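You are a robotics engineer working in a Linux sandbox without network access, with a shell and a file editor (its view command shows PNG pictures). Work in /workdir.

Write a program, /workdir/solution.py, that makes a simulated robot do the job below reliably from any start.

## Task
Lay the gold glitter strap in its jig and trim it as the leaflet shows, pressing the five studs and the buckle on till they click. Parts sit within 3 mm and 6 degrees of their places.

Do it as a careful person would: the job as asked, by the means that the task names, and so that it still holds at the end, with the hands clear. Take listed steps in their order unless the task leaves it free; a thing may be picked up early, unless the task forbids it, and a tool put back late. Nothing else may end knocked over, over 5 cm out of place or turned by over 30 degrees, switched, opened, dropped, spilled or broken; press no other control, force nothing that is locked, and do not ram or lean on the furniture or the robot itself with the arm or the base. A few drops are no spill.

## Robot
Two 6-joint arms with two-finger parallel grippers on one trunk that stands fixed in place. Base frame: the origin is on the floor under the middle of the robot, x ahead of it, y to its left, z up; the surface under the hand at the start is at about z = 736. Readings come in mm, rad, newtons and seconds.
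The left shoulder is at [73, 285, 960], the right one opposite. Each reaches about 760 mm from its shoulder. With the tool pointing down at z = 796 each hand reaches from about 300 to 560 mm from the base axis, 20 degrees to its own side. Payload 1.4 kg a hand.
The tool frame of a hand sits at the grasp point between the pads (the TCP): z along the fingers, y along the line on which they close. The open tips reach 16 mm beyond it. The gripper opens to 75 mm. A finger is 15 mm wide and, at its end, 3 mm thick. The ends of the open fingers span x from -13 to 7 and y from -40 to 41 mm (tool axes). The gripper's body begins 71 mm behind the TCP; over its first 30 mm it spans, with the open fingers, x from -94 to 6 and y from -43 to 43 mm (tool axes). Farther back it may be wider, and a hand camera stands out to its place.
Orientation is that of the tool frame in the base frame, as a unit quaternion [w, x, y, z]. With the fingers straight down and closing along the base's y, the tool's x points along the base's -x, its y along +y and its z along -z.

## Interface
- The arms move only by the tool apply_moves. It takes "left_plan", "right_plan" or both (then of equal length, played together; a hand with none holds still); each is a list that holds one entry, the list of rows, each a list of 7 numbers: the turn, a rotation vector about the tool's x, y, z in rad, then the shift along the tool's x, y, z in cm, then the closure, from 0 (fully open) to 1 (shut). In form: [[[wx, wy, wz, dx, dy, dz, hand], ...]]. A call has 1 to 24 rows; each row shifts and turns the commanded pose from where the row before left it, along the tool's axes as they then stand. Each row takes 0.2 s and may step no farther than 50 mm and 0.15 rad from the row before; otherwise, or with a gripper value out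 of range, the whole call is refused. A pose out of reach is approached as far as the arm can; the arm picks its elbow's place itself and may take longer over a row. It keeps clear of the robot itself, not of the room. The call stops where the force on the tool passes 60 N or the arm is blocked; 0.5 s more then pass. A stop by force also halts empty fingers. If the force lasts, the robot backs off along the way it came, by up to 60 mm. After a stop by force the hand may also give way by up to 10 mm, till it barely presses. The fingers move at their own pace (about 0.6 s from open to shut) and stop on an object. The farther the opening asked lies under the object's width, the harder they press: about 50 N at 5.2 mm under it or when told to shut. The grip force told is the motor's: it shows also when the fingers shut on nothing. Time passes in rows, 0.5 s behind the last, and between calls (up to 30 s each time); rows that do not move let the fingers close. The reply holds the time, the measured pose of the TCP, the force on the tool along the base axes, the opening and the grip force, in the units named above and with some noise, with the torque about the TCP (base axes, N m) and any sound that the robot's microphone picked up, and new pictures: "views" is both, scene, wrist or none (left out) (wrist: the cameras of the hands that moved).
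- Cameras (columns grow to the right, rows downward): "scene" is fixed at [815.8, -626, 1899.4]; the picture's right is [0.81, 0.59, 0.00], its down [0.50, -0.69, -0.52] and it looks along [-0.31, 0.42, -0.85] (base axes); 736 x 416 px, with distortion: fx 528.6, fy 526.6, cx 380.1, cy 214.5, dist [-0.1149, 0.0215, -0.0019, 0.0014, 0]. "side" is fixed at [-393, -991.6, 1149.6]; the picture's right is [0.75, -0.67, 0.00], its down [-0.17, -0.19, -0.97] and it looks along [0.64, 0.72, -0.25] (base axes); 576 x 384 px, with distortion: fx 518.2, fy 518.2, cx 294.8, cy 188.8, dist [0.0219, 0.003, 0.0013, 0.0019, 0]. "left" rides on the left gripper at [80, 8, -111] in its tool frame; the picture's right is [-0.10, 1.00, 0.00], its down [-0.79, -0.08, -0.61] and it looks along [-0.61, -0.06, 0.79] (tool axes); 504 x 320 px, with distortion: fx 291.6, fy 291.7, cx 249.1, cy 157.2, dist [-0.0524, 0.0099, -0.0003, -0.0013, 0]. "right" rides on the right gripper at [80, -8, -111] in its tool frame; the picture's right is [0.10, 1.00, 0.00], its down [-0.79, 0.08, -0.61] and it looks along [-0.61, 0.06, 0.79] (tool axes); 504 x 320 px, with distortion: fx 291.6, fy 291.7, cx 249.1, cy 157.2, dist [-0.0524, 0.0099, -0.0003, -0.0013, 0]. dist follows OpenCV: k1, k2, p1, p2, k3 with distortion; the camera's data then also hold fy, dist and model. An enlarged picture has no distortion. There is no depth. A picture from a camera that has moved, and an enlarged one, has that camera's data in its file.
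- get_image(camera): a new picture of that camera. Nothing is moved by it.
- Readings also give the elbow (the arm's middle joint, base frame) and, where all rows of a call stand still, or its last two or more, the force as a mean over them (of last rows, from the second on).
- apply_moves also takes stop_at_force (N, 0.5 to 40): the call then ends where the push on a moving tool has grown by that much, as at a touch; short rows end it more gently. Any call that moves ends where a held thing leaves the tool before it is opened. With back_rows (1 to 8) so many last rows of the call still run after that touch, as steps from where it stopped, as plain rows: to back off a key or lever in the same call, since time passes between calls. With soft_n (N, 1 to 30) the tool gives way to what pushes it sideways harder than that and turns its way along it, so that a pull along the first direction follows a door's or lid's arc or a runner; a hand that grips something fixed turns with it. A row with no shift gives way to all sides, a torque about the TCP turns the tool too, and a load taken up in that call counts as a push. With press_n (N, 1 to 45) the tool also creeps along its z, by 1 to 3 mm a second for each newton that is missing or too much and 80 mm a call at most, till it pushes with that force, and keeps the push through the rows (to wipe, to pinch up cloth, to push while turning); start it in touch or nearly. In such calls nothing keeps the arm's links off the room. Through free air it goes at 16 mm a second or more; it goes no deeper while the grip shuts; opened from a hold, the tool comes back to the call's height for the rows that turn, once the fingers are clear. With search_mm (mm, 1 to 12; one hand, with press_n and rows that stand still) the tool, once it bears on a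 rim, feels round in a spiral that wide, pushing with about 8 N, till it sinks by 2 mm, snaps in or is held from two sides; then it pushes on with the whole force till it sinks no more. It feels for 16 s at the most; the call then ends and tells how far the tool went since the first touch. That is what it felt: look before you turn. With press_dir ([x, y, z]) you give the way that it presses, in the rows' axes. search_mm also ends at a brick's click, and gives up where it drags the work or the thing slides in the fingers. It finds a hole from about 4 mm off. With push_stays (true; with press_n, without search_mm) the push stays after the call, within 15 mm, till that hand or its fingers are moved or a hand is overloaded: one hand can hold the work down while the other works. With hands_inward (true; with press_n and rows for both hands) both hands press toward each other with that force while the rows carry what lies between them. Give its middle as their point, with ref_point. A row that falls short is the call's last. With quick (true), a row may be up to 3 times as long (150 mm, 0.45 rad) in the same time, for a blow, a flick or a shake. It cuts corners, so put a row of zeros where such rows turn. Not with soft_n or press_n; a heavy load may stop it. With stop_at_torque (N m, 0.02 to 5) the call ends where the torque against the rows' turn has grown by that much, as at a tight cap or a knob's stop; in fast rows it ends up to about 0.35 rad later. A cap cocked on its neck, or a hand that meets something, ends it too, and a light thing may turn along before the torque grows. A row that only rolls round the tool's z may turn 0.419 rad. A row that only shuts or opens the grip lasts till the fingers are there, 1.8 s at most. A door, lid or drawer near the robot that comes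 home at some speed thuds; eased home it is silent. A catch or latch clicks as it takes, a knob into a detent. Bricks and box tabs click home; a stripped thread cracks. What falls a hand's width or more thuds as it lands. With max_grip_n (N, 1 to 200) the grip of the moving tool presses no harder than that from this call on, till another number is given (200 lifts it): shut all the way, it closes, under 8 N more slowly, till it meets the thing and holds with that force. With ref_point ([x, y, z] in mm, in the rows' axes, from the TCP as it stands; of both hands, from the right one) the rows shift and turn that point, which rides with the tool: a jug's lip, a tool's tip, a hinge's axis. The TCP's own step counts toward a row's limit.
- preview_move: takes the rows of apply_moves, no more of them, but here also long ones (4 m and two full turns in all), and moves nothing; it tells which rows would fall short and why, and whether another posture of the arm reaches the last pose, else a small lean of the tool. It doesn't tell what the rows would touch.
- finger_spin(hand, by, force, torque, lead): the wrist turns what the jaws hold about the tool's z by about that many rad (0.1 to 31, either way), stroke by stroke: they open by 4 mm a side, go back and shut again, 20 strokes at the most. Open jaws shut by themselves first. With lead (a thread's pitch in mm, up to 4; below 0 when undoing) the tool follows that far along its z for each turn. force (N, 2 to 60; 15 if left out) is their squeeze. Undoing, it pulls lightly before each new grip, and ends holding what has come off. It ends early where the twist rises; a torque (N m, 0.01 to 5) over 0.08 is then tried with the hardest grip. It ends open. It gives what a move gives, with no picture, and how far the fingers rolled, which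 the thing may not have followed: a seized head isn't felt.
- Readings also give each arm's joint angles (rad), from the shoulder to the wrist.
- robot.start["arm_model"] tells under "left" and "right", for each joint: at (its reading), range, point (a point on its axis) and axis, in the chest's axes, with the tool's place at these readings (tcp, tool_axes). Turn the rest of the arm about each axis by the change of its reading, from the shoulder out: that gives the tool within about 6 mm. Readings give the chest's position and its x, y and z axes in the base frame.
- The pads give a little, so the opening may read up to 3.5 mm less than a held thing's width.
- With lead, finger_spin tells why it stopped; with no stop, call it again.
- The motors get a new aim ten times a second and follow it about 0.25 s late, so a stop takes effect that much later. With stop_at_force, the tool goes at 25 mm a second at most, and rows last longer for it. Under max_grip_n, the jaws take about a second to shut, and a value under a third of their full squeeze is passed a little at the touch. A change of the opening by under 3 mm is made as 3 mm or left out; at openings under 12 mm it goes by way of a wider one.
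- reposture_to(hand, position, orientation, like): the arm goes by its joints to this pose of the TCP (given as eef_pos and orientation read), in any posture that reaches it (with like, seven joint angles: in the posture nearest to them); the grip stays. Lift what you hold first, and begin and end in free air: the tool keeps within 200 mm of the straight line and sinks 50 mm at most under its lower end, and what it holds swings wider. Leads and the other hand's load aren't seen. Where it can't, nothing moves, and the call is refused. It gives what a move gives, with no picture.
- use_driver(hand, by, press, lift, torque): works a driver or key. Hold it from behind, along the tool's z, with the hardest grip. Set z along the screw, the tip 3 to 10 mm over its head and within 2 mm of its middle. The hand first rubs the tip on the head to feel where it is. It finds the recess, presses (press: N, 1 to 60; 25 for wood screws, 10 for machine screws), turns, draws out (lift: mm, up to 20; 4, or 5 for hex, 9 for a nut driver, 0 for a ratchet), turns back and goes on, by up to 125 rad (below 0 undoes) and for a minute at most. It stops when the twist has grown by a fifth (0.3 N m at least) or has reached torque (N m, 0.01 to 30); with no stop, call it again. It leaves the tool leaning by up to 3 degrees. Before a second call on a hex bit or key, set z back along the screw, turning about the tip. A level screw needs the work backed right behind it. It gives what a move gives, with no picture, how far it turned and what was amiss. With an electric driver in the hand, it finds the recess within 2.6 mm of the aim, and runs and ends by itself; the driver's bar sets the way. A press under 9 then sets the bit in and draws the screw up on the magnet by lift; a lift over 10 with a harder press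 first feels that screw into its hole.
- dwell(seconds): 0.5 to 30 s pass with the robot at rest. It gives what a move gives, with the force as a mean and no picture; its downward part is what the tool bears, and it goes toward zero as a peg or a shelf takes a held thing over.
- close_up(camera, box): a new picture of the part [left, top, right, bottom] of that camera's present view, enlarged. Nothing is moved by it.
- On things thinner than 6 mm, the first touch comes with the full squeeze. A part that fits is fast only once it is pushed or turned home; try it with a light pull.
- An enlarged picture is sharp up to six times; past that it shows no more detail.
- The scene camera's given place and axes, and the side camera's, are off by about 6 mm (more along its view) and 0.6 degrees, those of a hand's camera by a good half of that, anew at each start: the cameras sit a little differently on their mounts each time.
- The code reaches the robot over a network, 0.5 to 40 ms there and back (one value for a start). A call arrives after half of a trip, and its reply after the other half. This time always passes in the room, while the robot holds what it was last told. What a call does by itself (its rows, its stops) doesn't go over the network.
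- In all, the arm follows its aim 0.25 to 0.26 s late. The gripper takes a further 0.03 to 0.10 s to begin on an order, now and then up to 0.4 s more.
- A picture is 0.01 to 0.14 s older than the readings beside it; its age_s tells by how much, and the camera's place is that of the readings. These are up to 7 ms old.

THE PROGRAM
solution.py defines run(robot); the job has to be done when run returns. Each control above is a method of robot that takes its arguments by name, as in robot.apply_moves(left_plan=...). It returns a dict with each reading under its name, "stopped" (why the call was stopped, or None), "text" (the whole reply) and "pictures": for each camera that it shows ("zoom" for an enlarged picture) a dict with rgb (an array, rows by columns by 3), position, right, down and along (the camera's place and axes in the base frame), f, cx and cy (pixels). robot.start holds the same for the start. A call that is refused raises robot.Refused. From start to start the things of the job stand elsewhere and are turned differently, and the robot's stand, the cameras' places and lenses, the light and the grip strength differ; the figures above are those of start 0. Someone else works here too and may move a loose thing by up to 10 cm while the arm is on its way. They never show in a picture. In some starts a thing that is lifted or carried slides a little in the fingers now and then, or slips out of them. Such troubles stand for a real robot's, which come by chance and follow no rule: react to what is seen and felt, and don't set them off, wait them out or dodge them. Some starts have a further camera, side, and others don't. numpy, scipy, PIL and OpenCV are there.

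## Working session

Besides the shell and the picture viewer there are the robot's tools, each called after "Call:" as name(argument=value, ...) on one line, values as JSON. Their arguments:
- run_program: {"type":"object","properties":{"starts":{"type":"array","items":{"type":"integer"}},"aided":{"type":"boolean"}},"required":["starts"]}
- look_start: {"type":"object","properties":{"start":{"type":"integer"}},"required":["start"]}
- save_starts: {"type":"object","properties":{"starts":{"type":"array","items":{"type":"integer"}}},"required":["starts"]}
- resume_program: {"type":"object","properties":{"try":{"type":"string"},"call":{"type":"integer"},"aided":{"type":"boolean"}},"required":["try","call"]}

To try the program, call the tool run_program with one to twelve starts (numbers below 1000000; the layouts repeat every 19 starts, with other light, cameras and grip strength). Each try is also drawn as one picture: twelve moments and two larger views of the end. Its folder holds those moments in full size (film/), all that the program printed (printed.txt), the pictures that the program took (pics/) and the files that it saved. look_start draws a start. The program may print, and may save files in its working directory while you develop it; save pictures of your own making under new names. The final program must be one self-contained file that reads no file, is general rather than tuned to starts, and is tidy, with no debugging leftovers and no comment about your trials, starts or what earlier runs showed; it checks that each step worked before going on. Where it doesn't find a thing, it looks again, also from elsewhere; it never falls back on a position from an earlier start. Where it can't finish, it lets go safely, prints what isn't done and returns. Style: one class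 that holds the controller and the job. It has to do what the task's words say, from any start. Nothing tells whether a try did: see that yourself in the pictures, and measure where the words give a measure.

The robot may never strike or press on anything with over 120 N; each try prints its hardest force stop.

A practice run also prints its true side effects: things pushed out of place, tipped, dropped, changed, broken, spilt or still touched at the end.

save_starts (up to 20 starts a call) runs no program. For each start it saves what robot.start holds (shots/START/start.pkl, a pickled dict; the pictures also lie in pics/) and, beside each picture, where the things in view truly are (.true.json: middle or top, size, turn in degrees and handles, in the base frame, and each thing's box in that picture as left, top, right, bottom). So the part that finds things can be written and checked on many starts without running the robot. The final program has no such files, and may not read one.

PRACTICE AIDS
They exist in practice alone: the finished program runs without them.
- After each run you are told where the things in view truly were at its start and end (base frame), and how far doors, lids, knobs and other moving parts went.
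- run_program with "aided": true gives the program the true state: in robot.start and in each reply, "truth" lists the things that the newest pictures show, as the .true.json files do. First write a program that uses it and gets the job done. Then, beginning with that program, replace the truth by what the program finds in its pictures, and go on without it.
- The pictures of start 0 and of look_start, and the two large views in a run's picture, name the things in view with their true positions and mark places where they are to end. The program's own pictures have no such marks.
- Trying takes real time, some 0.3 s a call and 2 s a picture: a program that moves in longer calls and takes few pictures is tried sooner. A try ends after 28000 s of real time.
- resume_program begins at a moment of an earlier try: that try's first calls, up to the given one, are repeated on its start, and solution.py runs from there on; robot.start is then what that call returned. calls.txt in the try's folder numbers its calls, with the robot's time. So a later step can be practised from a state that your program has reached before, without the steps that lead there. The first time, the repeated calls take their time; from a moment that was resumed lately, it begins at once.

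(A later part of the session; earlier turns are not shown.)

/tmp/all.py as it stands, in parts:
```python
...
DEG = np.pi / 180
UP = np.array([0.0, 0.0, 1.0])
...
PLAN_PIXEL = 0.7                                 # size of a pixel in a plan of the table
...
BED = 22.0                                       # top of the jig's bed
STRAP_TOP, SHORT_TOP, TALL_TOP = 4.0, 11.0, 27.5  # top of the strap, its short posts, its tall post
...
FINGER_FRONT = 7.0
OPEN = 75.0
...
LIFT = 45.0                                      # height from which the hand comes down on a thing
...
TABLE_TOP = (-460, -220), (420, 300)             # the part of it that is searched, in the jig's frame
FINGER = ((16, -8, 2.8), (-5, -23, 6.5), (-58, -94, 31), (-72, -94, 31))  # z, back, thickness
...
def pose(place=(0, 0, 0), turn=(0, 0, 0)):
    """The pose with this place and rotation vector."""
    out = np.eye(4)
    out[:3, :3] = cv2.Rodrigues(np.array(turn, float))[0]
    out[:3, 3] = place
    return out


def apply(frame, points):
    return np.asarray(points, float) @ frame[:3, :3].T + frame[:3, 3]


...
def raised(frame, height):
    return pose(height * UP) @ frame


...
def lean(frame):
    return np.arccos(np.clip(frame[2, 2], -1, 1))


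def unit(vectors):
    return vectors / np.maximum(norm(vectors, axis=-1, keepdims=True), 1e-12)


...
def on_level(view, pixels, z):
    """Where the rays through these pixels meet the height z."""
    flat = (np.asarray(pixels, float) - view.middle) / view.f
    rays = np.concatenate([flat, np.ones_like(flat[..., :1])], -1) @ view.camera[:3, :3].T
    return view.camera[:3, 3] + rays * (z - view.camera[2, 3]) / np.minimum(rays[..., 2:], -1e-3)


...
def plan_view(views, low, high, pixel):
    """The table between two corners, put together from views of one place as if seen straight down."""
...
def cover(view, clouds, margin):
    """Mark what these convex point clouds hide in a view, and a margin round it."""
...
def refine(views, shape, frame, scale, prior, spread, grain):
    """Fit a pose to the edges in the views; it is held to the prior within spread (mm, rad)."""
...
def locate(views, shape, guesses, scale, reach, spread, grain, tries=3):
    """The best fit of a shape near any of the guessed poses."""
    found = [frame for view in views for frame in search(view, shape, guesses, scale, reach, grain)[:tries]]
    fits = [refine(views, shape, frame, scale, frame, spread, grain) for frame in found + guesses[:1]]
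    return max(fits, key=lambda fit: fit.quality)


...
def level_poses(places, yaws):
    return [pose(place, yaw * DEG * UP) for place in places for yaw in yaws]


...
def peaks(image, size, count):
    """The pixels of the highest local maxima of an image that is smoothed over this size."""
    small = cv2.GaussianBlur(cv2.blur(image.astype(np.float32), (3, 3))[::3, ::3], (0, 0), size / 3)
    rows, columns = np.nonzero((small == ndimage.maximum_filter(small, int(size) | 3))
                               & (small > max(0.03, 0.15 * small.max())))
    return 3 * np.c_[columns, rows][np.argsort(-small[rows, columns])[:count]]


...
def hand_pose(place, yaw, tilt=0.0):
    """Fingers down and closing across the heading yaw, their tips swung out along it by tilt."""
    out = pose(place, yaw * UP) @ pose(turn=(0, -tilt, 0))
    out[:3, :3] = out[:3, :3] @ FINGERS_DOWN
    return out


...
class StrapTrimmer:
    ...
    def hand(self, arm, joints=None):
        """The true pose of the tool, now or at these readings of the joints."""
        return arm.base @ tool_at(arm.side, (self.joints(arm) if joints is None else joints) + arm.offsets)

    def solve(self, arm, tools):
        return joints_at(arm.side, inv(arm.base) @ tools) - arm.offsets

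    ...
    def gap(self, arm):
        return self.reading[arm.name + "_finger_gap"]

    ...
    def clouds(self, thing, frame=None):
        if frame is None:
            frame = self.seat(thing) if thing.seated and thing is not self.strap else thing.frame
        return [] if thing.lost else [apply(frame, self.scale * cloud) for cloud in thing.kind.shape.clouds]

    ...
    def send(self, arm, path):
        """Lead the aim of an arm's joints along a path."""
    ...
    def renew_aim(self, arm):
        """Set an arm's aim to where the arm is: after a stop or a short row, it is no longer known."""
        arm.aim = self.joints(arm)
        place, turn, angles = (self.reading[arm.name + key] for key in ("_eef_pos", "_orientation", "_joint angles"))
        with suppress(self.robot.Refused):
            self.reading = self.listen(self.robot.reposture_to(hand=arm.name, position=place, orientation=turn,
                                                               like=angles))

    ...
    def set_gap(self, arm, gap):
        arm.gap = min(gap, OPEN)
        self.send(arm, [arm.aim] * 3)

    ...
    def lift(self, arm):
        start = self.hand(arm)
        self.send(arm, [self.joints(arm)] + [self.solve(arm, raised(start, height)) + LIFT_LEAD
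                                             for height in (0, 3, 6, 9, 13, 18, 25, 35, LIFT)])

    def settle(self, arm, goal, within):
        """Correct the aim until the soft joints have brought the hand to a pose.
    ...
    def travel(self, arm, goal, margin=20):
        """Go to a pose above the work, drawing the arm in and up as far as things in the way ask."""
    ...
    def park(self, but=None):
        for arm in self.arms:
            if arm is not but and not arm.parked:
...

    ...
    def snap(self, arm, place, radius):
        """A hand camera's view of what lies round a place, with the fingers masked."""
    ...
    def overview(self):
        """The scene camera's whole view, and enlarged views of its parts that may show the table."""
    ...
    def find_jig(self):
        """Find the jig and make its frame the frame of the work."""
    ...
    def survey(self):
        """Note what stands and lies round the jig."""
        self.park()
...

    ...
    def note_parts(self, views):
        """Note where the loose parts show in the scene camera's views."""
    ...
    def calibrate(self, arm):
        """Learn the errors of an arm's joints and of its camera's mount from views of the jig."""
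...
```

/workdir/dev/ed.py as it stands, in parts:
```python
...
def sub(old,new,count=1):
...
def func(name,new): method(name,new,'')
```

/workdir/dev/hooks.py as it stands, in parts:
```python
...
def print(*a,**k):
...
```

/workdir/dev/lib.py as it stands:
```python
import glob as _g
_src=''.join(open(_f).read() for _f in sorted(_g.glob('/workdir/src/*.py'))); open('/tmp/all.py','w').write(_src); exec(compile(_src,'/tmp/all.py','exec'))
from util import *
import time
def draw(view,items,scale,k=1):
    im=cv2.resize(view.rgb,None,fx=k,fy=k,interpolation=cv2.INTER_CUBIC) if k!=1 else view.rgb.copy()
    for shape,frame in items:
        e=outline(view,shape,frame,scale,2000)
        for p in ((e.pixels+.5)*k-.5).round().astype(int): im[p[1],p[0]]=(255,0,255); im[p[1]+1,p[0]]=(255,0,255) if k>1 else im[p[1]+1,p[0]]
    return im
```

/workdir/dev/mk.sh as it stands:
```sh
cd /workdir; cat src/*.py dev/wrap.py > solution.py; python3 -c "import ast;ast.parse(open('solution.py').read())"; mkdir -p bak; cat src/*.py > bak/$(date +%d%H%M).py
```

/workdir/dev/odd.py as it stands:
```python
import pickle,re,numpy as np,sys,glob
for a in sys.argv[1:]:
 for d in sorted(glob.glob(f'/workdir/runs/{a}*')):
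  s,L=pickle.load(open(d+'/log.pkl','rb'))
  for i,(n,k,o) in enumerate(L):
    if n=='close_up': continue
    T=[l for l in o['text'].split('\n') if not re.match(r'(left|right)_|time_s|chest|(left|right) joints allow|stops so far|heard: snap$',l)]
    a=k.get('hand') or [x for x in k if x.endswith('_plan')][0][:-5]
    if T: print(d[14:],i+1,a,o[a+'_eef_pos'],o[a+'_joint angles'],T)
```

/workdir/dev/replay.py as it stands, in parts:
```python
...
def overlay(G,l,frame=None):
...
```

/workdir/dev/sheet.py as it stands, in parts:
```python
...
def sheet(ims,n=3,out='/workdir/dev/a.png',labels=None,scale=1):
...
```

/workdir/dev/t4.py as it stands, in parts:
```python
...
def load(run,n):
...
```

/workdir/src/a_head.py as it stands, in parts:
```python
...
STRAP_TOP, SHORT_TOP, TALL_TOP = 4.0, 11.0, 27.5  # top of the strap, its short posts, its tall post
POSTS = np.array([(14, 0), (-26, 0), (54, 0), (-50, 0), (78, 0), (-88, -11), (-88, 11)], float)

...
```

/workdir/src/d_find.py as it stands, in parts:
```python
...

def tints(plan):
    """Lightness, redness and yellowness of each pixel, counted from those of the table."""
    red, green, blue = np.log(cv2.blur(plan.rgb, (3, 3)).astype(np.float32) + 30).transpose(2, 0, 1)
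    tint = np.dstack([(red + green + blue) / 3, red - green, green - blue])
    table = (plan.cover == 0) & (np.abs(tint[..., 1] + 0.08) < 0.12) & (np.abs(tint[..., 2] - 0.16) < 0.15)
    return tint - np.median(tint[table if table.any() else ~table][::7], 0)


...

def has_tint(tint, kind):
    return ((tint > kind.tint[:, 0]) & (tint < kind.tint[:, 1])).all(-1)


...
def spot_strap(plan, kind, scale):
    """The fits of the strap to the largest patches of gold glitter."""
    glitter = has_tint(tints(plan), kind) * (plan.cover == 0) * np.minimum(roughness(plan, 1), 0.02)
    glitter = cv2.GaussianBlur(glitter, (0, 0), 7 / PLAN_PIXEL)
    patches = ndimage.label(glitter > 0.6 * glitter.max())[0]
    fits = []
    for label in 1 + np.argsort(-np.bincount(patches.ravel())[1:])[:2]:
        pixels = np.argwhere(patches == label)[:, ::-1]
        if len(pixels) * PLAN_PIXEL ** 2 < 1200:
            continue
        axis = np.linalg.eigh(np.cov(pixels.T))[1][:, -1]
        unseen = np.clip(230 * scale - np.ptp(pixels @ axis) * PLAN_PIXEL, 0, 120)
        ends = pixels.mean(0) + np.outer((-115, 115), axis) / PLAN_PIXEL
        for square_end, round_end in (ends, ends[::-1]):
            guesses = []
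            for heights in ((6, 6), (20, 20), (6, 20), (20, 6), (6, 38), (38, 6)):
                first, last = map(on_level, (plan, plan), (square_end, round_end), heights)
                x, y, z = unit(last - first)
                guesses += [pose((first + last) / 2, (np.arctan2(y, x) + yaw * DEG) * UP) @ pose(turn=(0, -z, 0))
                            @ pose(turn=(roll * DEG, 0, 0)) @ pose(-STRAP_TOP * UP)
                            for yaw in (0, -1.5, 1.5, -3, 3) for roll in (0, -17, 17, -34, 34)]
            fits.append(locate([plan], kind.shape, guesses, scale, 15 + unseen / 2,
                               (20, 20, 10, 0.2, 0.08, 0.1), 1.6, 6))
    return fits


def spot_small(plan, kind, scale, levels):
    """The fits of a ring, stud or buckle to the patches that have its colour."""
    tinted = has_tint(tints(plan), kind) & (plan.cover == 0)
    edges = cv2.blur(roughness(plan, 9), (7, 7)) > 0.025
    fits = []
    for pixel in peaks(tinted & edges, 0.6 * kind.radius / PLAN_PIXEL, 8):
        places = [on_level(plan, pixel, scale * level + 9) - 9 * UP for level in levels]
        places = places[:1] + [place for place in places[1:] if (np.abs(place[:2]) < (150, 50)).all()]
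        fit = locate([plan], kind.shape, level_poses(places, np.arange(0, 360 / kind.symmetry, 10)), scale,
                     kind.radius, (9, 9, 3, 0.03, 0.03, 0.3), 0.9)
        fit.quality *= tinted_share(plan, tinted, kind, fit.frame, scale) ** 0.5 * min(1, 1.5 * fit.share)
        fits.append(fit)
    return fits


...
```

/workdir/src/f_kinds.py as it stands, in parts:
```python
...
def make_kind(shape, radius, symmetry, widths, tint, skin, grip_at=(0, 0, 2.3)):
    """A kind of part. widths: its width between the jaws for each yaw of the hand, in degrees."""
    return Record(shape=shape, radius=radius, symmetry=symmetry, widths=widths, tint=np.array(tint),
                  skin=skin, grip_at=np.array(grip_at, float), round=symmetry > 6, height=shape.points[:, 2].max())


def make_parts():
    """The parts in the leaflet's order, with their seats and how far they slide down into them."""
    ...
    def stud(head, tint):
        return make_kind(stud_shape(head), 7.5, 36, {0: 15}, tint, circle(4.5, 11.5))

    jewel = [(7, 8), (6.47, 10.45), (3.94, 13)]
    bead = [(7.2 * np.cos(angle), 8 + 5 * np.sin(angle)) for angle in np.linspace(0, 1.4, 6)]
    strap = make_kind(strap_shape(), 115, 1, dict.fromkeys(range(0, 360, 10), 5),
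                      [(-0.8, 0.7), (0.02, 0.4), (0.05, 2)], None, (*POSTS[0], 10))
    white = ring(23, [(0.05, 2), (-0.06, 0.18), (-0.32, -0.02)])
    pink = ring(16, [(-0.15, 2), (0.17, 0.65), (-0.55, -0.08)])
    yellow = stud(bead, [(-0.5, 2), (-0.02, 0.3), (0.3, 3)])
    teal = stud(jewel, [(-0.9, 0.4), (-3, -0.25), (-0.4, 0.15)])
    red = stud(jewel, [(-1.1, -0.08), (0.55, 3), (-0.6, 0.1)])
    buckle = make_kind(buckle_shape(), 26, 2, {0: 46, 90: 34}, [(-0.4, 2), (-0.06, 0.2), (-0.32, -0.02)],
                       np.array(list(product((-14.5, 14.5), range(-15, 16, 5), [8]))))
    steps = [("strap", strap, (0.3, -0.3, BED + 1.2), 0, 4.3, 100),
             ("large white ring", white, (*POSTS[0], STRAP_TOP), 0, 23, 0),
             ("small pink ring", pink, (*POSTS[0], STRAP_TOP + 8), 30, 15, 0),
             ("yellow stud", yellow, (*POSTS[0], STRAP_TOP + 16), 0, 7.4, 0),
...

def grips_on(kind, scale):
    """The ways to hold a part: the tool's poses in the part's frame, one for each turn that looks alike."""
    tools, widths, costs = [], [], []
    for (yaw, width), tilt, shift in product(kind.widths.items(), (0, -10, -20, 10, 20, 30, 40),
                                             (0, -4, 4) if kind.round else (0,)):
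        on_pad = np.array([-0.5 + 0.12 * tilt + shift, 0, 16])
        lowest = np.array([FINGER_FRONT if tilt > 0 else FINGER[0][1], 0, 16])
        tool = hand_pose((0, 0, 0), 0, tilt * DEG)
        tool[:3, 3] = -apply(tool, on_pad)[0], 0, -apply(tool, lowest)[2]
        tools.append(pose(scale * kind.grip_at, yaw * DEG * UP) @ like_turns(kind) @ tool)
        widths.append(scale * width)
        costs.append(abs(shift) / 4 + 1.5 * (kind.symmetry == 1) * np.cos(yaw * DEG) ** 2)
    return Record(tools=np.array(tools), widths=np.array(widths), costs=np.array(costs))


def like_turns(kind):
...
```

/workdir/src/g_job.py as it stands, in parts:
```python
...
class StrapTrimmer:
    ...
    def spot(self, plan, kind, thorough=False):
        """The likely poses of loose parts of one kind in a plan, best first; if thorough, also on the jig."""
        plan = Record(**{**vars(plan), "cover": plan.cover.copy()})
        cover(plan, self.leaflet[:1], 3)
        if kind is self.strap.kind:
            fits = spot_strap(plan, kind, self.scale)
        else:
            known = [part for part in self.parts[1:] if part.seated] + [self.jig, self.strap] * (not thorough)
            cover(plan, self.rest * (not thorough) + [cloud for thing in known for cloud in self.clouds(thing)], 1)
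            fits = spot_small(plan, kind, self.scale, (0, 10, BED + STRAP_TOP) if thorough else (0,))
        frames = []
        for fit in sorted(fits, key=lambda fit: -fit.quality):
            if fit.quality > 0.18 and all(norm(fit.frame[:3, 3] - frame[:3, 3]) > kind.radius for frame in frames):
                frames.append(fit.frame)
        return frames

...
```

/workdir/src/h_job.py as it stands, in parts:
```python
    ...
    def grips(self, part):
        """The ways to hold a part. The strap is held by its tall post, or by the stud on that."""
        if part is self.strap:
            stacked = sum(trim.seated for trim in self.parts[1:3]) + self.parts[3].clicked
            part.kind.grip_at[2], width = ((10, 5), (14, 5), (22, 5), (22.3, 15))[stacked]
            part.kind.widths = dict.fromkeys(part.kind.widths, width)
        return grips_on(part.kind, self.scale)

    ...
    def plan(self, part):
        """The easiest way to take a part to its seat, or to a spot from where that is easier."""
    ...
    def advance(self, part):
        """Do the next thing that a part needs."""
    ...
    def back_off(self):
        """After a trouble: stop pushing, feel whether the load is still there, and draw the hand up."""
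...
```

```bash
cd /workdir && python3 -c "
import json;print(json.load(open('shots/4/pics/000_scene.true.json'))[:2] if isinstance(json.load(open('shots/4/pics/000_scene.true.json')),list) else str(json.load(open('shots/4/pics/000_scene.true.json')))[:900])"; cat > dev/exp.py <<'EOF'
def experiment(s):
    s.find_jig(); s.survey()
    for arm in s.arms[::-1]: s.calibrate(arm)
    rng=np.random.default_rng(int(s.robot.start['left_eef_pos'][0]*10))
    for part in s.parts[1:]:
        try:
            for _ in range(3):
                if not any(a.load for a in s.arms): s.advance(part)
            arm=next((a for a in s.arms if a.load),None)
            if not arm: continue
            H=s.hand(arm); d=-unit(H[:3,3]*(1,1,0)); up=rng.uniform(0,50)
            s.send(arm,[s.solve(arm,raised(H,up))]); arm.gap=s.gap(arm)+8
            s.send(arm,[s.solve(arm,pose(d*rng.choice([1,70])+up*UP)@H)]); s.set_gap(arm,OPEN)
            arm.load=None; part.frame=pose(H[:3,3]*(1,1,0))
        except RuntimeError as e: print(e); s.back_off()
    s.park(); s.overview(); T=s.robot.get_image(camera='scene')['truth']
    print([(t['name'][:6],t['tilt']) for t in T])
EOF
touch dev/fresh; sh dev/mk.sh
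```

```text
{'time_s': 0.0, 'things': [{'name': 'glitter strap', 'centre': [438.0, 354.0, 756.0], 'size': [237.0, 41.0, 28.0], 'yaw': -145.0, 'tilt': 0, 'foot_top_z': [741.0, 770.0], 'box': [476, 280, 527, 392]}, {'name': 'large petal ring', 'centre': [304.0, -239.0, 746.0], 'size': [47.0, 43.0, 8.0], 'yaw': 162.0, 'tilt': 0, 'foot_top_z': [741.0, 750.0], 'box': [270, 176, 288, 193]}, {'name': 'small petal ring', 'centre': [327.0, -178.0, 746.0], 'size': [33.0, 30.0, 8.0], 'yaw': -168.0, 'tilt': 0, 'foot_top_z': [741.0, 750.0], 'box': [290, 195, 304, 207]}, {'name': 'yellow bead stud', 'centre': [516.0, -98.0, 748.0], 'size': [15.0, 15.0, 13.0], 'yaw': 180.0, 'tilt': 0, 'foot_top_z': [741.0, 755.0], 'box': [285, 280, 293, 288]}, {'name': 'teal jewel stud', 'centre': [449.0, -235.0, 748.0], 'size': [15.0, 15.0, 13.0], 'yaw': 131.0, 'tilt': 0, 'foot_top_z': [741.0, 755.0], 'box': [246, 232, 254, 240]}
```

Call:
run_program(starts=[0,11,13,18], aided=true)

```text
start 0: the program ran to its end; ended at 407 s after 260 calls; force stops 0; side effects: wj trim teal0 on the floor; picture: runs/031_start0/film.png
truly, at the start (base frame, mm): glitter strap middle [456.0, 164.0, 766.0], turned -51.0 degrees; large petal ring middle [585.0, -230.0, 740.0], turned -120.0 degrees; small petal ring middle [369.0, -210.0, 740.0], turned -180.0 degrees; yellow bead stud middle [402.0, -350.0, 742.0], turned 142.0 degrees; teal jewel stud middle [313.0, -299.0, 742.0], turned 145.0 degrees; teal jewel stud middle [369.0, -416.0, 742.0], turned 88.0 degrees; red jewel stud middle [472.0, -377.0, 742.0], turned -174.0 degrees; red jewel stud middle [583.0, -356.0, 742.0], turned 6.0 degrees; trim buckle middle [418.0, -104.0, 740.0], turned -54.0 degrees
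truly, at the end (base frame, mm): glitter strap middle [456.0, 164.0, 766.0], turned -51.0 degrees; large petal ring middle [585.0, -230.0, 740.0], turned -120.0 degrees; small petal ring middle [365.0, -213.0, 740.0], turned 166.0 degrees; yellow bead stud middle [401.0, -350.0, 742.0], turned 142.0 degrees; teal jewel stud middle [-139.0, -290.0, 3.0], turned -106.0 degrees; teal jewel stud middle [321.0, -392.0, 742.0], turned 88.0 degrees; red jewel stud middle [468.0, -376.0, 742.0], turned -174.0 degrees; red jewel stud middle [552.0, -346.0, 742.0], turned 5.0 degrees; trim buckle middle [413.0, -101.0, 740.0], turned -54.0 degrees
[('glitte', 0), ('large ', 0), ('small ', 0), ('yellow', 0), ('teal j', 88), ('teal j', 0), ('red je', 0), ('red je', 0), ('trim b', 0)]
[1r [2r thud [3r [4r [5r thud thud, thud [6r [7r [8r | real 232 cpu 33

start 11: the program ran to its end; ended at 466 s after 273 calls; force stops 0; side effects: none; picture: runs/031_start11/film.png
truly, at the start (base frame, mm): glitter strap middle [270.0, 237.0, 770.0], turned 136.0 degrees; large petal ring middle [455.0, 119.0, 748.0], turned -151.0 degrees; small petal ring middle [307.0, -295.0, 748.0], turned 176.0 degrees; yellow bead stud middle [438.0, -170.0, 750.0], turned 165.0 degrees; teal jewel stud middle [327.0, 21.0, 750.0], turned 133.0 degrees; teal jewel stud middle [507.0, -55.0, 750.0], turned -87.0 degrees; red jewel stud middle [282.0, -75.0, 750.0], turned 148.0 degrees; red jewel stud middle [340.0, -165.0, 750.0], turned -134.0 degrees; trim buckle middle [456.0, -57.0, 748.0], turned 144.0 degrees; strap leaflet middle [652.0, -49.0, 886.0], turned -88.0 degrees
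truly, at the end (base frame, mm): 
[]
[1l [2r [3r [4l [5r [6l [7l [8r | real 256 cpu 33

start 13: the program ran to its end; ended at 440 s after 253 calls; force stops 0; side effects: none; picture: runs/031_start13/film.png
truly, at the start (base frame, mm): glitter strap middle [443.0, 235.0, 771.0], turned -175.0 degrees; large petal ring middle [341.0, -155.0, 747.0], turned 98.0 degrees; small petal ring middle [337.0, -286.0, 747.0], turned 90.0 degrees; yellow bead stud middle [316.0, -13.0, 749.0], turned 118.0 degrees; teal jewel stud middle [385.0, -331.0, 749.0], turned 16.0 degrees; teal jewel stud middle [453.0, -139.0, 749.0], turned 102.0 degrees; red jewel stud middle [451.0, -37.0, 749.0], turned 99.0 degrees; red jewel stud middle [515.0, -414.0, 749.0], turned -123.0 degrees; trim buckle middle [350.0, -222.0, 747.0], turned 5.0 degrees; strap leaflet middle [640.0, -57.0, 873.0], turned -94.0 degrees
truly, at the end (base frame, mm): glitter strap middle [443.0, 235.0, 771.0], turned -175.0 degrees; large petal ring middle [333.0, -155.0, 747.0], turned 94.0 degrees; small petal ring middle [332.0, -287.0, 747.0], turned 90.0 degrees; yellow bead stud middle [314.0, -8.0, 749.0], turned 120.0 degrees; teal jewel stud middle [381.0, -332.0, 749.0], turned 17.0 degrees; teal jewel stud middle [451.0, -143.0, 749.0], turned 97.0 degrees; red jewel stud middle [446.0, -34.0, 749.0], turned 97.0 degrees; red jewel stud middle [513.0, -413.0, 749.0], turned -123.0 degrees; trim buckle middle [342.0, -223.0, 747.0], turned 4.0 degrees
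[('glitte', 8), ('large ', 0), ('small ', 0), ('yellow', 0), ('teal j', 0), ('teal j', 0), ('red je', 0), ('red je', 0), ('trim b', 0)]
[1l [2r [3l [4r [5r [6r [7l [8r | real 244 cpu 33

start 18: the program ran to its end; ended at 443 s after 258 calls; force stops 0; side effects: none; picture: runs/031_start18/film.png
truly, at the start (base frame, mm): glitter strap middle [292.0, 285.0, 747.0], turned -49.0 degrees; large petal ring middle [479.0, -38.0, 734.0], turned -147.0 degrees; small petal ring middle [495.0, -215.0, 734.0], turned -95.0 degrees; yellow bead stud middle [382.0, -105.0, 737.0], turned 54.0 degrees; teal jewel stud middle [345.0, -9.0, 737.0], turned -26.0 degrees; teal jewel stud middle [308.0, -280.0, 737.0], turned -106.0 degrees; red jewel stud middle [266.0, -15.0, 737.0], turned 22.0 degrees; red jewel stud middle [282.0, -53.0, 737.0], turned -170.0 degrees; trim buckle middle [251.0, 108.0, 734.0], turned -136.0 degrees; strap leaflet middle [601.0, 132.0, 870.0], turned -78.0 degrees
truly, at the end (base frame, mm): glitter strap middle [292.0, 285.0, 747.0], turned -49.0 degrees; large petal ring middle [478.0, -39.0, 739.0], turned -145.0 degrees; small petal ring middle [486.0, -215.0, 734.0], turned -95.0 degrees; yellow bead stud middle [311.0, -41.0, 737.0], turned -144.0 degrees; teal jewel stud middle [343.0, 22.0, 737.0], turned -81.0 degrees; teal jewel stud middle [348.0, -288.0, 737.0], turned -96.0 degrees; red jewel stud middle [227.0, 6.0, 737.0], turned 55.0 degrees; red jewel stud middle [280.0, -50.0, 737.0], turned -170.0 degrees; trim buckle middle [247.0, 110.0, 734.0], turned -136.0 degrees
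[('glitte', 2), ('large ', 13), ('small ', 0), ('yellow', 88), ('teal j', 180), ('teal j', 90), ('red je', 90), ('red je', 0), ('trim b', 0)]
[1r [2r [3l [4r thud [5l [6l [7l [8l | real 246 cpu 36
```

```bash
cd /workdir && rm dev/fresh; ls runs/031_start18/pics | tail -12; tail -14 runs/031_start18/calls.txt | cut -c1-150; cat dev/util.py | head -30
```

```text
291_zoom.json
291_zoom.png
292_zoom.json
292_zoom.png
293_zoom.json
293_zoom.png
294_zoom.json
294_zoom.png
295_zoom.json
295_zoom.png
296_scene.json
296_scene.png
245 429.4 s apply_moves
246 430.3 s apply_moves
247 431.6 s apply_moves
248 436.9 s apply_moves
249 441.6 s apply_moves
250 442.8 s apply_moves
251 442.8 s close_up
252 442.8 s close_up
253 442.8 s close_up
254 442.8 s close_up
255 442.9 s close_up
256 442.9 s close_up
257 442.9 s close_up
258 442.9 s get_image
import glob,pickle,sys,numpy as np,cv2
from sheet import *
np.set_printoptions(precision=2,suppress=True,linewidth=160)
def lastrun(k=-1): return sorted(glob.glob('/workdir/runs/*'),key=lambda p:int(p.split('/')[-1].split('_')[0]))[k]
```

```bash
cd /workdir && head -5 runs/031_start18/trace.txt | cut -c1-100 && cd dev && n=$(grep "CAL left" ../runs/031_start18/trace.txt | cut -d' ' -f1) && python3 state.py 031_start18 $n && echo 031_start18_$n > queue.txt && cat > exp.py <<'EOF'
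def experiment(s):
    s.reading=s.robot.dwell(seconds=.5)
    for arm in s.arms: s.renew_aim(arm); arm.parked=True; arm.gap=OPEN
    V=[s.overview()]; s.note_parts(V[0]); print([(p.lost,p.frame[:3,3].round()) for p in s.parts[3:8]])
    for part,at in zip(s.parts[3:8],[(311,-41,737),(343,22,737),(348,-288,737),(227,6,737),(280,-50,737)]):
        part.frame=pose(apply(s.arms[1].base,at)*(1,1,0)); part.lost=False; m=s.plan(part); arm=m.arm; print(part.frame[:2,3].round())
        s.travel(arm,raised(part.frame@m.tool,LIFT)); v=[s.snap(arm,part.frame[:3,3],400),s.snap(arm,part.frame[:3,3]+5*UP,25)]
        s.settle(arm,raised(part.frame@m.tool,18),2); v.append(s.snap(arm,part.frame[:3,3]+5*UP,20)); V.append((part.frame,v)); s.lift(arm)
    pickle.dump(V,open('/workdir/dev/lying.pkl','wb'))
EOF
```

```text
16 JIG 0.98 missing []
51 CAL right scale 0.9931 off [-0.6 0.7 0.7 -3.5 -0.8 2.1] mount [ 3.8 2.3 -4.7 -0.1 0.3 -0. ] 24:0.
98 CAL left scale 0.9922 off [ 0.6 0.4 0.6 4.6 0.1 -0.9] mount [-2.3 -1.8 6.7 -0.4 -0.1 0.1] 60:0.26
98 PLAN large white ring right 3.60 tilt 10 at [89. 61. -1.] halt [ 120. -110.] t 198.10
105 see q 0.55 [-0.3 -0.2 0.5 -0. -0. 0.3] sd 0.30
98 None next apply_moves
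```

Call:
resume_program(try="031_start18", call=258, aided=true)

```text
start 18: the program ran to its end; ended at 522 s after 43 calls; force stops 0; side effects: none; picture: runs/032_start18/film.png
truly, at the start (base frame, mm): glitter strap middle [292.0, 285.0, 747.0], turned -49.0 degrees; large petal ring middle [479.0, -38.0, 734.0], turned -147.0 degrees; small petal ring middle [495.0, -215.0, 734.0], turned -95.0 degrees; yellow bead stud middle [382.0, -105.0, 737.0], turned 54.0 degrees; teal jewel stud middle [345.0, -9.0, 737.0], turned -26.0 degrees; teal jewel stud middle [308.0, -280.0, 737.0], turned -106.0 degrees; red jewel stud middle [266.0, -15.0, 737.0], turned 22.0 degrees; red jewel stud middle [282.0, -53.0, 737.0], turned -170.0 degrees; trim buckle middle [251.0, 108.0, 734.0], turned -136.0 degrees; strap leaflet middle [601.0, 132.0, 870.0], turned -78.0 degrees
truly, at the end (base frame, mm): glitter strap middle [292.0, 285.0, 747.0], turned -49.0 degrees; large petal ring middle [478.0, -39.0, 739.0], turned -145.0 degrees; small petal ring middle [486.0, -215.0, 734.0], turned -95.0 degrees; yellow bead stud middle [311.0, -41.0, 737.0], turned -144.0 degrees; teal jewel stud middle [343.0, 22.0, 737.0], turned -81.0 degrees; teal jewel stud middle [348.0, -288.0, 737.0], turned -96.0 degrees; red jewel stud middle [227.0, 6.0, 737.0], turned 55.0 degrees; red jewel stud middle [280.0, -50.0, 737.0], turned -170.0 degrees; trim buckle middle [247.0, 110.0, 734.0], turned -136.0 degrees; strap leaflet middle [601.0, 132.0, 870.0], turned -78.0 degrees
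031_start18_98
[(False, array([ -3., -56.,   0.])), (False, array([ 286., -160.,   -1.])), (False, array([ 30., -62.,  -0.])), (False, array([  55., -136.,   -1.])), (False, array([  58., -134.,   -1.]))]
[  45. -116.]
[ -9. -70.]
[ 294. -138.]
[ -20. -187.]
~~~~^^^^^
  File "<string>", line 8, in experiment
  File "<string>", line 38, in settle
  File "solution.py", line 823, in settle
    self.send(arm, [aim + wind_up, aim])
    ~~~~~~~~~^^^^^^^^^^^^^^^^^^^^^^^^^^^
  File "<string>", line 47, in send
  File "solution.py", line 771, in send
    raise RuntimeError(stopped or "the arm can't follow its path")
RuntimeError: the arm can't follow its path

[0l [3l [4l [5r [6l | real 255 cpu 7
```

```bash
cd /workdir/dev && python3 -c "
from util import *
V=pickle.load(open('lying.pkl','rb'))
sheet([cv2.resize(v[k].rgb,(300,190),interpolation=cv2.INTER_AREA) for k in(0,2) for f,v in V[1:]],5)"
```

```text
Traceback (most recent call last):
  File "<string>", line 3, in <module>
    V=pickle.load(open('lying.pkl','rb'))
                  ~~~~^^^^^^^^^^^^^^^^^^
FileNotFoundError: [Errno 2] No such file or directory: 'lying.pkl'
```

View /workdir/dev/a.png

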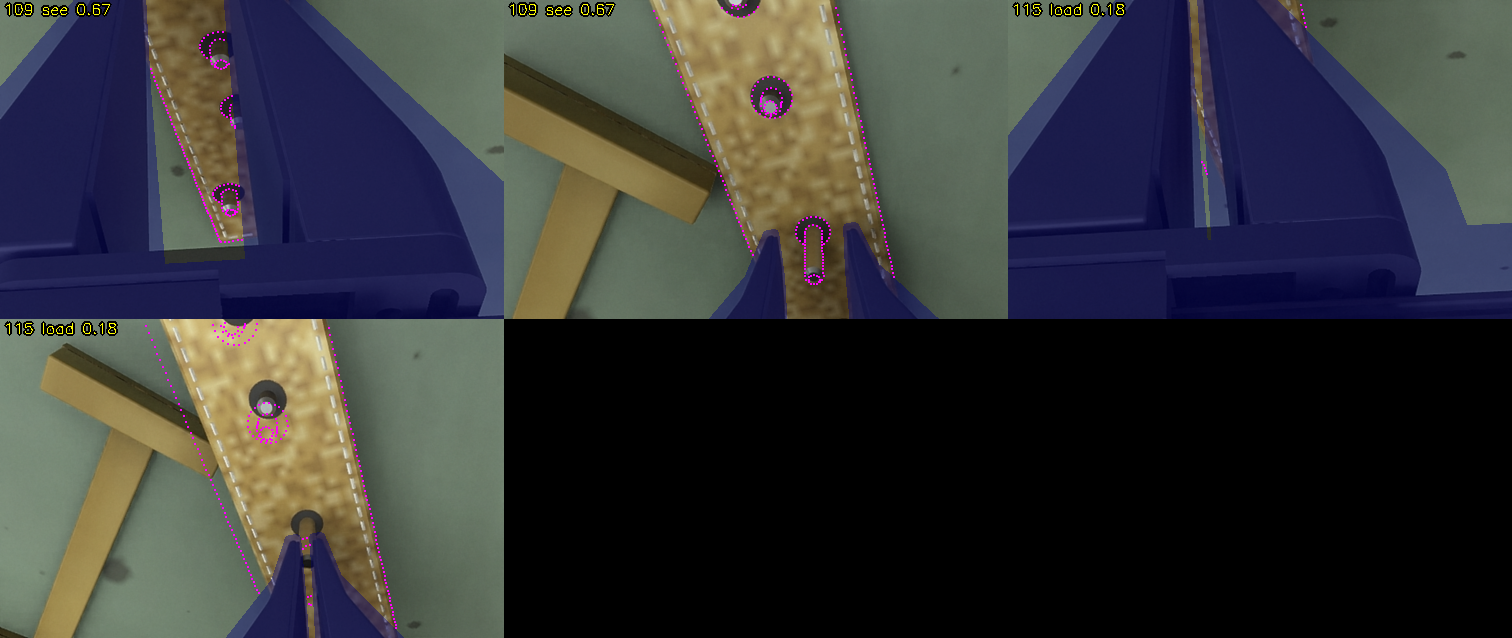

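```bash
cd /workdir/dev && python3 odd.py 032_start18 | cut -c1-500; grep "CAL left" ../runs/031_start18/trace.txt ../runs/030_start18/trace.txt; python3 -c "
from util import *
from PIL import Image
P=sorted(glob.glob('/workdir/runs/032_start18/pics/*_zoom.png'))[-11:]
sheet([cv2.resize(np.array(Image.open(p).convert('RGB')),(336,213),interpolation=cv2.INTER_AREA) for p in [P[i] for i in (0,3,6,9,2,5,8,10)]],4)"
```

```text
../runs/031_start18/trace.txt:98 CAL left scale 0.9922 off [ 0.6 0.4 0.6 4.6 0.1 -0.9] mount [-2.3 -1.8 6.7 -0.4 -0.1 0.1] 60:0.26 64:0.27 69:0.56 74:0.62 78:0.54 82:0.50 86:0.55 91:0.58 95:0.56 98:0.47
../runs/030_start18/trace.txt:99 CAL left scale 0.9928 off [ 0.7 0.5 0.5 4.8 0.1 -0.9] mount [-2.3 -1.9 6.7 -0.5 -0.1 0.1] 62:0.27 66:0.27 71:0.56 76:0.61 80:0.55 84:0.53 88:0.53 92:0.59 96:0.56 99:0.48Traceback (most recent call last):
  File "/workdir/dev/odd.py", line 8, in <module>
    a=k.get('hand') or [x for x in k if x.endswith('_plan')][0][:-5]
                       ~~~~~~~~~~~~~~~~~~~~~~~~~~~~~~~~~~~~~^^^
IndexError: list index out of range
```

View /workdir/dev/a.png

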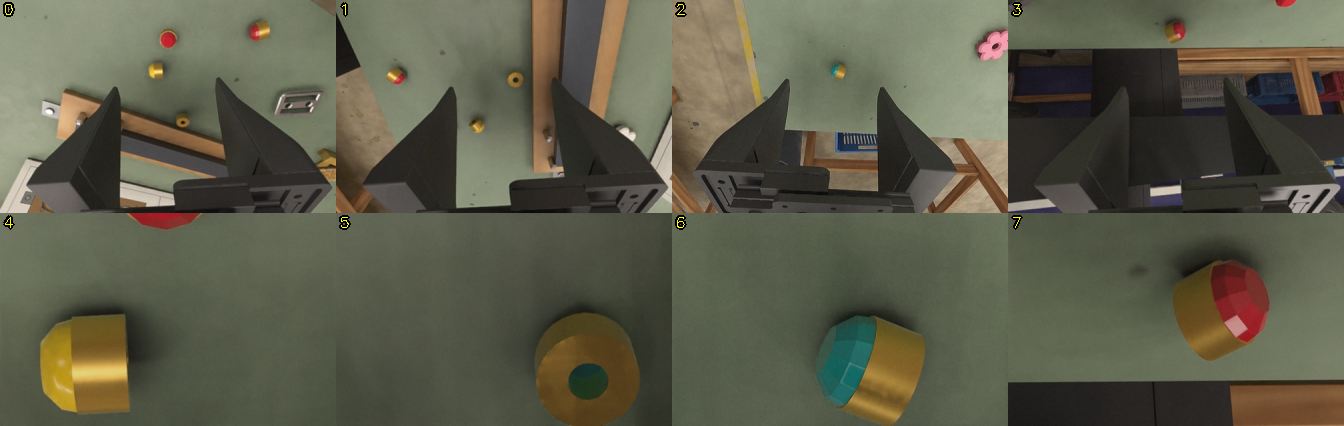

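```bash
cd /workdir/dev && python3 -c "
from util import *
s,L=pickle.load(open('/workdir/runs/032_start18/log.pkl','rb'))
print(L[-1][2]['text'][:1100])"; grep -n "BODY" ../src/*.py
```

```text
time_s: 521.6
left_eef_pos: [215.6, -4.3, 791.4]
left_orientation: [0.111, 0.926, 0.181, -0.311]
left_ft_force: [0.4, 0.2, 1.2]
left_wrist_torque: [-0.01, 0.01, -0.02]
left_finger_gap: 74.5
left_grasp_force: 0.0
left_joint angles: [0.892, 0.539, 0.0, 1.983, 0.733, 0.906, -1.904]
left_elbow: [158.0, 178.7, 1187.1]
right_eef_pos: [199.7, -524.3, 984.7]
right_orientation: [-0.021, 0.494, 0.869, 0.019]
right_ft_force: [-0.4, 0.2, -2.1]
right_wrist_torque: [-0.02, 0.0, -0.05]
right_finger_gap: 74.9
right_grasp_force: 0.0
right_joint angles: [-1.025, 0.185, 0.0, 1.614, 1.395, 1.559, 0.009]
right_elbow: [96.1, -358.9, 1219.1]
chest position: [-0.2, -0.2, 959.9]
chest axes: [[1.0, 0.0, 0.0], [0.0, 1.0, 0.0], [0.0, 0.0, 1.0]]
../src/a_head.py:43:BODY = [((-100, 170), (-455, 455), (790, 885)), ((0, 125), (255, 345), (885, 1030)),
../src/g_job.py:60:        clouds = [apply(self.scene_base, block(*sides)) for sides in BODY] + self.clouds(self.jig) + self.rest
```

```bash
cd /workdir/dev && python3 -c "
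from util import *
s,L=pickle.load(open('/workdir/runs/032_start18/log.pkl','rb'))
for n,k,o in L[-7:-1]:
    if n=='apply_moves': print(o['left_eef_pos'],o['left_ft_force'],o['left_joint angles'],o['stopped'],[l for l in o['text'].split('\n') if 'short' in l])"; grep PLAN ../runs/032_start18/trace.txt
```

```text
[214.9, 557.4, 979.0] [2.5, 2.1, 0.9] [-1.025, 0.187, 0.0, 1.613, 1.246, 1.573, -0.026] None []
[384.4, 294.2, 880.4] [-2.1, -0.8, 1.8] [-0.044, 0.354, 0.0, 1.796, 0.997, 1.234, -0.984] None []
[216.9, -6.7, 799.1] [2.6, -1.0, -0.1] [0.894, 0.525, 0.0, 1.965, 0.761, 0.906, -1.904] None []
[215.1, -4.6, 791.3] [-0.4, 0.3, 0.1] [0.894, 0.541, 0.0, 1.981, 0.735, 0.904, -1.904] None ["left hand out of reach, approached as far as the arm can: row 2 (row 2: the arm would meet the robot's body; short by 8.0 mm and 0.0 rad)"]
10 PLAN yellow stud left 0.22 tilt 0 at [ 45. -116. 0.] halt None t 445.70
17 PLAN first teal stud left 0.47 tilt -10 at [ -9. -70. 0.] halt None t 465.00
26 PLAN second teal stud right 2.52 tilt 0 at [ 294. -138. 0.] halt [ 0. -110.] t 477.10
35 PLAN first red stud left 331.79 tilt 40 at [ -20. -187. 0.] halt [ 80. -80.] t 500.80
```

```bash
cd /workdir/dev && cat > e9.py <<'EOF'
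from ed import *
sub('BODY = [((-100, 170), (-455, 455), (790, 885))','BODY = [((-100, 182), (-455, 455), (790, 895))')
sub('''def spot_small(plan, kind, scale, levels):
    """The fits of a ring, stud or buckle to the patches that have its colour."""
''','''def spot_toppled(plan, kind, scale):
    """The fits of a stud that has fallen over to the patches that are golden, as all studs' sides are."""
    golden = has_tint(tints(plan), GOLD) & (plan.cover == 0)
    return [locate([plan], kind.shape, toppled_poses(kind, scale, on_level(plan, pixel, 9)), scale, 10,
                   (9, 9, 2, 0.1, 0.1, 0.3), 0.9) for pixel in peaks(golden, 4.5 / PLAN_PIXEL, 8)]


def spot_small(plan, kind, scale, levels):
    """The fits of a ring, stud or buckle to the patches that have its colour."""
''')
func('has_tint','''
def has_tint(tint, ranges):
    low, high = np.transpose(ranges)
    return ((tint > low) & (tint < high)).all(-1)
''')
sub('has_tint(tints(plan), kind)','has_tint(tints(plan), kind.tint)',2)
sub('tint=np.array(tint),','tint=tint,')
sub('yellow = stud(bead, [(-0.5, 2), (-0.02, 0.3), (0.3, 3)])','yellow = stud(bead, [(-0.5, 2), (-0.02, 0.3), (0.3, 3)])')
sub('''POSTS = np.array(''','''GOLD = [(-0.9, 2), (0, 0.5), (0.15, 3)]          # lightness, redness and yellowness of a stud's side
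RIGHTING = 60 * DEG                              # how far one grip turns a toppled stud
POSTS = np.array(''')
sub('''def tints(plan):
''','''def slanted(kind, scale, slant):
    """The pose of a stud that touches the table with its axis at a slant, its middle over the origin."""
    frame = pose(turn=(0, slant, 0)) @ pose(-5 * scale * UP)
    return raised(frame, -apply(frame, scale * kind.shape.points)[:, 2].min())


def toppled_poses(kind, scale, place):
    """The ways in which a stud can lie on the table at a place, other than upright."""
    spots = level_poses([place * (1, 1, 0)], range(0, 360, 12))
    return [spots[0] @ slanted(kind, scale, np.pi), *spots @ slanted(kind, scale, 90 * DEG),
            *spots @ slanted(kind, scale, 135 * DEG)]


def is_toppled(kind, frame):
    return kind.round and lean(frame) > 1


def tints(plan):
''')
func('grips_on','''
def grips_on(kind, scale, frame):
    """The ways to hold a part: the tool's poses in the part's frame, one for each turn that looks alike."""
    origin = pose(scale * kind.grip_at)
    ways = product(kind.widths.items(), (0, -10, -20, 10, 20, 30, 40), (0, -4, 4) if kind.round else (0,))
    if is_toppled(kind, frame):  # the hand leans over the stud's head, to swing that up
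        origin = inv(slanted(kind, scale, lean(frame))) @ origin
        ways = [((180 * (tilt > 0), kind.widths[0]), tilt, 0) for tilt in (-20, -28, -35, 25, 32, 40)]
    tools, widths, costs = [], [], []
    for (yaw, width), tilt, shift in ways:
        on_pad = np.array([-0.5 + 0.12 * tilt + shift, 0, 16])
        lowest = np.array([FINGER_FRONT if tilt > 0 else FINGER[0][1], 0, 16])
        tool = hand_pose((0, 0, 0), 0, tilt * DEG)
        tool[:3, 3] = -apply(tool, on_pad)[0], 0, -apply(tool, lowest)[2]
        tools.append(like_turns(kind) @ origin @ pose(turn=yaw * DEG * UP) @ tool)
        widths.append(scale * width)
        costs.append(abs(shift) / 4 + 1.5 * (kind.symmetry == 1) * np.cos(yaw * DEG) ** 2)
    return Record(tools=np.array(tools), widths=np.array(widths), costs=np.array(costs))
''')
sub('return grips_on(part.kind, self.scale)','return grips_on(part.kind, self.scale, part.frame)')
sub('''            fits = spot_small(plan, kind, self.scale, (0, 10, BED + STRAP_TOP) if thorough else (0,))
''','''            fits = spot_small(plan, kind, self.scale, (0, 10, BED + STRAP_TOP) if thorough else (0,))
            if thorough and kind.round:
                fits += spot_toppled(plan, kind, self.scale)
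''')
EOF
python3 e9.py; sed -i 's/(227,6,737)/(280,-50,737)/' exp.py; sed -i 's/def experiment(s):/def experiment(s):\n    s.parts=make_parts(); s.strap=s.parts[0]/' exp.py;  cd ..; sh dev/mk.sh
```

```text
(no output)
```

Call:
resume_program(try="031_start18", call=258, aided=true)

```text
start 18: the program ran to its end; ended at 541 s after 56 calls; force stops 0; side effects: none; picture: runs/033_start18/film.png
truly, at the start (base frame, mm): glitter strap middle [292.0, 285.0, 747.0], turned -49.0 degrees; large petal ring middle [479.0, -38.0, 734.0], turned -147.0 degrees; small petal ring middle [495.0, -215.0, 734.0], turned -95.0 degrees; yellow bead stud middle [382.0, -105.0, 737.0], turned 54.0 degrees; teal jewel stud middle [345.0, -9.0, 737.0], turned -26.0 degrees; teal jewel stud middle [308.0, -280.0, 737.0], turned -106.0 degrees; red jewel stud middle [266.0, -15.0, 737.0], turned 22.0 degrees; red jewel stud middle [282.0, -53.0, 737.0], turned -170.0 degrees; trim buckle middle [251.0, 108.0, 734.0], turned -136.0 degrees; strap leaflet middle [601.0, 132.0, 870.0], turned -78.0 degrees
truly, at the end (base frame, mm): glitter strap middle [292.0, 285.0, 747.0], turned -49.0 degrees; large petal ring middle [478.0, -39.0, 739.0], turned -145.0 degrees; small petal ring middle [486.0, -215.0, 734.0], turned -95.0 degrees; yellow bead stud middle [311.0, -41.0, 737.0], turned -144.0 degrees; teal jewel stud middle [343.0, 22.0, 737.0], turned -81.0 degrees; teal jewel stud middle [348.0, -288.0, 737.0], turned -96.0 degrees; red jewel stud middle [227.0, 6.0, 737.0], turned 55.0 degrees; red jewel stud middle [280.0, -50.0, 737.0], turned -170.0 degrees; trim buckle middle [247.0, 110.0, 734.0], turned -136.0 degrees; strap leaflet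 middle [601.0, 132.0, 870.0], turned -78.0 degrees
031_start18_98
[(False, array([ -3., -56.,   0.])), (True, array([0., 0., 0.])), (True, array([0., 0., 0.])), (False, array([  55., -136.,   -1.])), (True, array([0., 0., 0.]))]
[  45. -116.]
[ -9. -70.]
[ 294. -138.]
[  46. -148.]
[  46. -148.]
[0l [3l [4l [5r [6l [7l | real 381 cpu 7
```

```bash
cd /workdir/dev && cat > t30.py <<'EOF'
from util import *
from lib import *
V=pickle.load(open('lying.pkl','rb')); P=make_parts(); sc=.992
st=pickle.load(open('states/031_start18_98.pkl','rb'))[1]; job=object.__new__(StrapTrimmer); vars(job).update(st)
def show(fits): return ' '.join(f'{f.quality:.2f}@{f.frame[0,3]:.0f},{f.frame[1,3]:.0f}/{lean(f.frame)/DEG:.0f}' for f in sorted(fits,key=lambda f:-f.quality)[:7])
def cov(plan): cover(plan,job.leaflet[:1]+job.rest+job.clouds(job.jig)+job.clouds(job.strap),1); return plan
plan=cov(plan_view(V[0],*TABLE_TOP,PLAN_PIXEL)); print('scene',show(spot_toppled(plan,P[4].kind,sc)))
for k in(3,4,6): print(' up',show(spot_small(plan,P[k].kind,sc,(0,))))
for part,(F,v) in zip(P[3:],V[1:]):
    kind=part.kind; print(part.name,F[:2,3].round())
    plan=cov(plan_view(v[:1],F[:2,3]-140,F[:2,3]+140,PLAN_PIXEL)); print('  top',show(spot_toppled(plan,kind,sc))); print('  up',show(spot_small(plan,kind,sc,(0,))))
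    for w in v[1:]:
        o=[]
        for G,sp in(([F],(10,10,3,.01,.01,.001)),(toppled_poses(kind,sc,F[:3,3]),(10,10,3,.1,.1,.2))):
            f=locate([w],kind.shape,G,sc,15,sp,.75,5); o.append(refine([w],kind.shape,f.frame,sc,f.frame,sp,.42))
        print('  close',show(o))
EOF
python3 t30.py
```

```text
scene 0.78@-1,-57/176 0.38@306,-124/178 0.35@56,-136/177 0.32@-11,-175/137 0.31@55,-104/137
 up 0.60@-3,-56/1 0.36@53,-104/0 0.22@305,-124/0 0.16@-13,-176/0
 up 0.14@305,-124/0
 up 0.41@55,-136/0 0.13@-12,-175/0
yellow stud [  45. -116.]
  top 0.68@-0,-59/178 0.35@-10,-177/138 0.32@56,-137/176 0.31@54,-107/179
  up 0.38@-1,-57/1 0.37@54,-105/0 0.18@-12,-178/0
  close 0.31@51,-108/133 0.16@54,-105/0
  close 0.32@51,-108/131 0.18@54,-104/0
first teal stud [ -9. -70.]
  top 0.76@-2,-59/173 0.44@50,-105/136 0.44@-15,-176/136
  up 
  close 0.80@-2,-59/179 0.37@-2,-59/0
  close 0.85@-2,-59/179 0.40@-2,-59/0
second teal stud [ 294. -138.]
  top 0.34@398,-156/134 0.24@299,-129/136 0.18@329,-212/90 0.14@280,-231/134 0.13@264,-228/135
  up 0.12@299,-132/0
  close 0.24@300,-129/137 0.17@293,-133/0
  close 0.30@295,-134/144 0.14@289,-134/0
first red stud [  46. -148.]
  top 0.71@-1,-57/178 0.49@-13,-176/174 0.34@52,-105/179 0.27@55,-136/136 0.23@164,-221/90 0.20@46,-231/90 0.15@126,-224/135
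  up 0.40@57,-137/0 0.08@-14,-177/0
  close 0.62@55,-137/1 0.55@56,-137/167
  close 0.67@55,-138/1 0.61@56,-138/176
second red stud [  46. -148.]
  top 0.71@-0,-55/178 0.57@-13,-174/179 0.45@53,-136/139 0.39@51,-104/136 0.30@66,-203/135 0.28@150,-215/135 0.19@13,-212/89
  up 0.40@59,-135/0 0.15@-12,-175/0
  close 0.60@56,-135/1 0.46@56,-135/178
  close 0.67@56,-136/1 0.54@56,-136/179
```

```bash
cd /workdir/dev && cat > t31.py <<'EOF'
from util import *
from lib import *
from replay import overlay
import lib
V=pickle.load(open('lying.pkl','rb')); P=make_parts(); sc=.992; ims=[];lab=[]
for k in (0,2):
    F,v=V[1+k]; kind=P[3+k].kind; w=v[1]; G=toppled_poses(kind,sc,F[:3,3]); sp=(10,10,3,.1,.1,.2)
    for g in (G[1:31],G[31:],[F]):
        f=locate([w],kind.shape,g,sc,20,sp,.75,5); f=refine([w],kind.shape,f.frame,sc,f.frame,sp,.42)
        ims+=overlay(vars(lib),Record(views=[w],shape=kind.shape,fit=f,scale=sc)); lab.append(f'{f.quality:.2f} {f.frame[:3,3].round()}')
sheet(ims,3,labels=lab)
EOF
python3 t31.py
```

```text
(no output)
```

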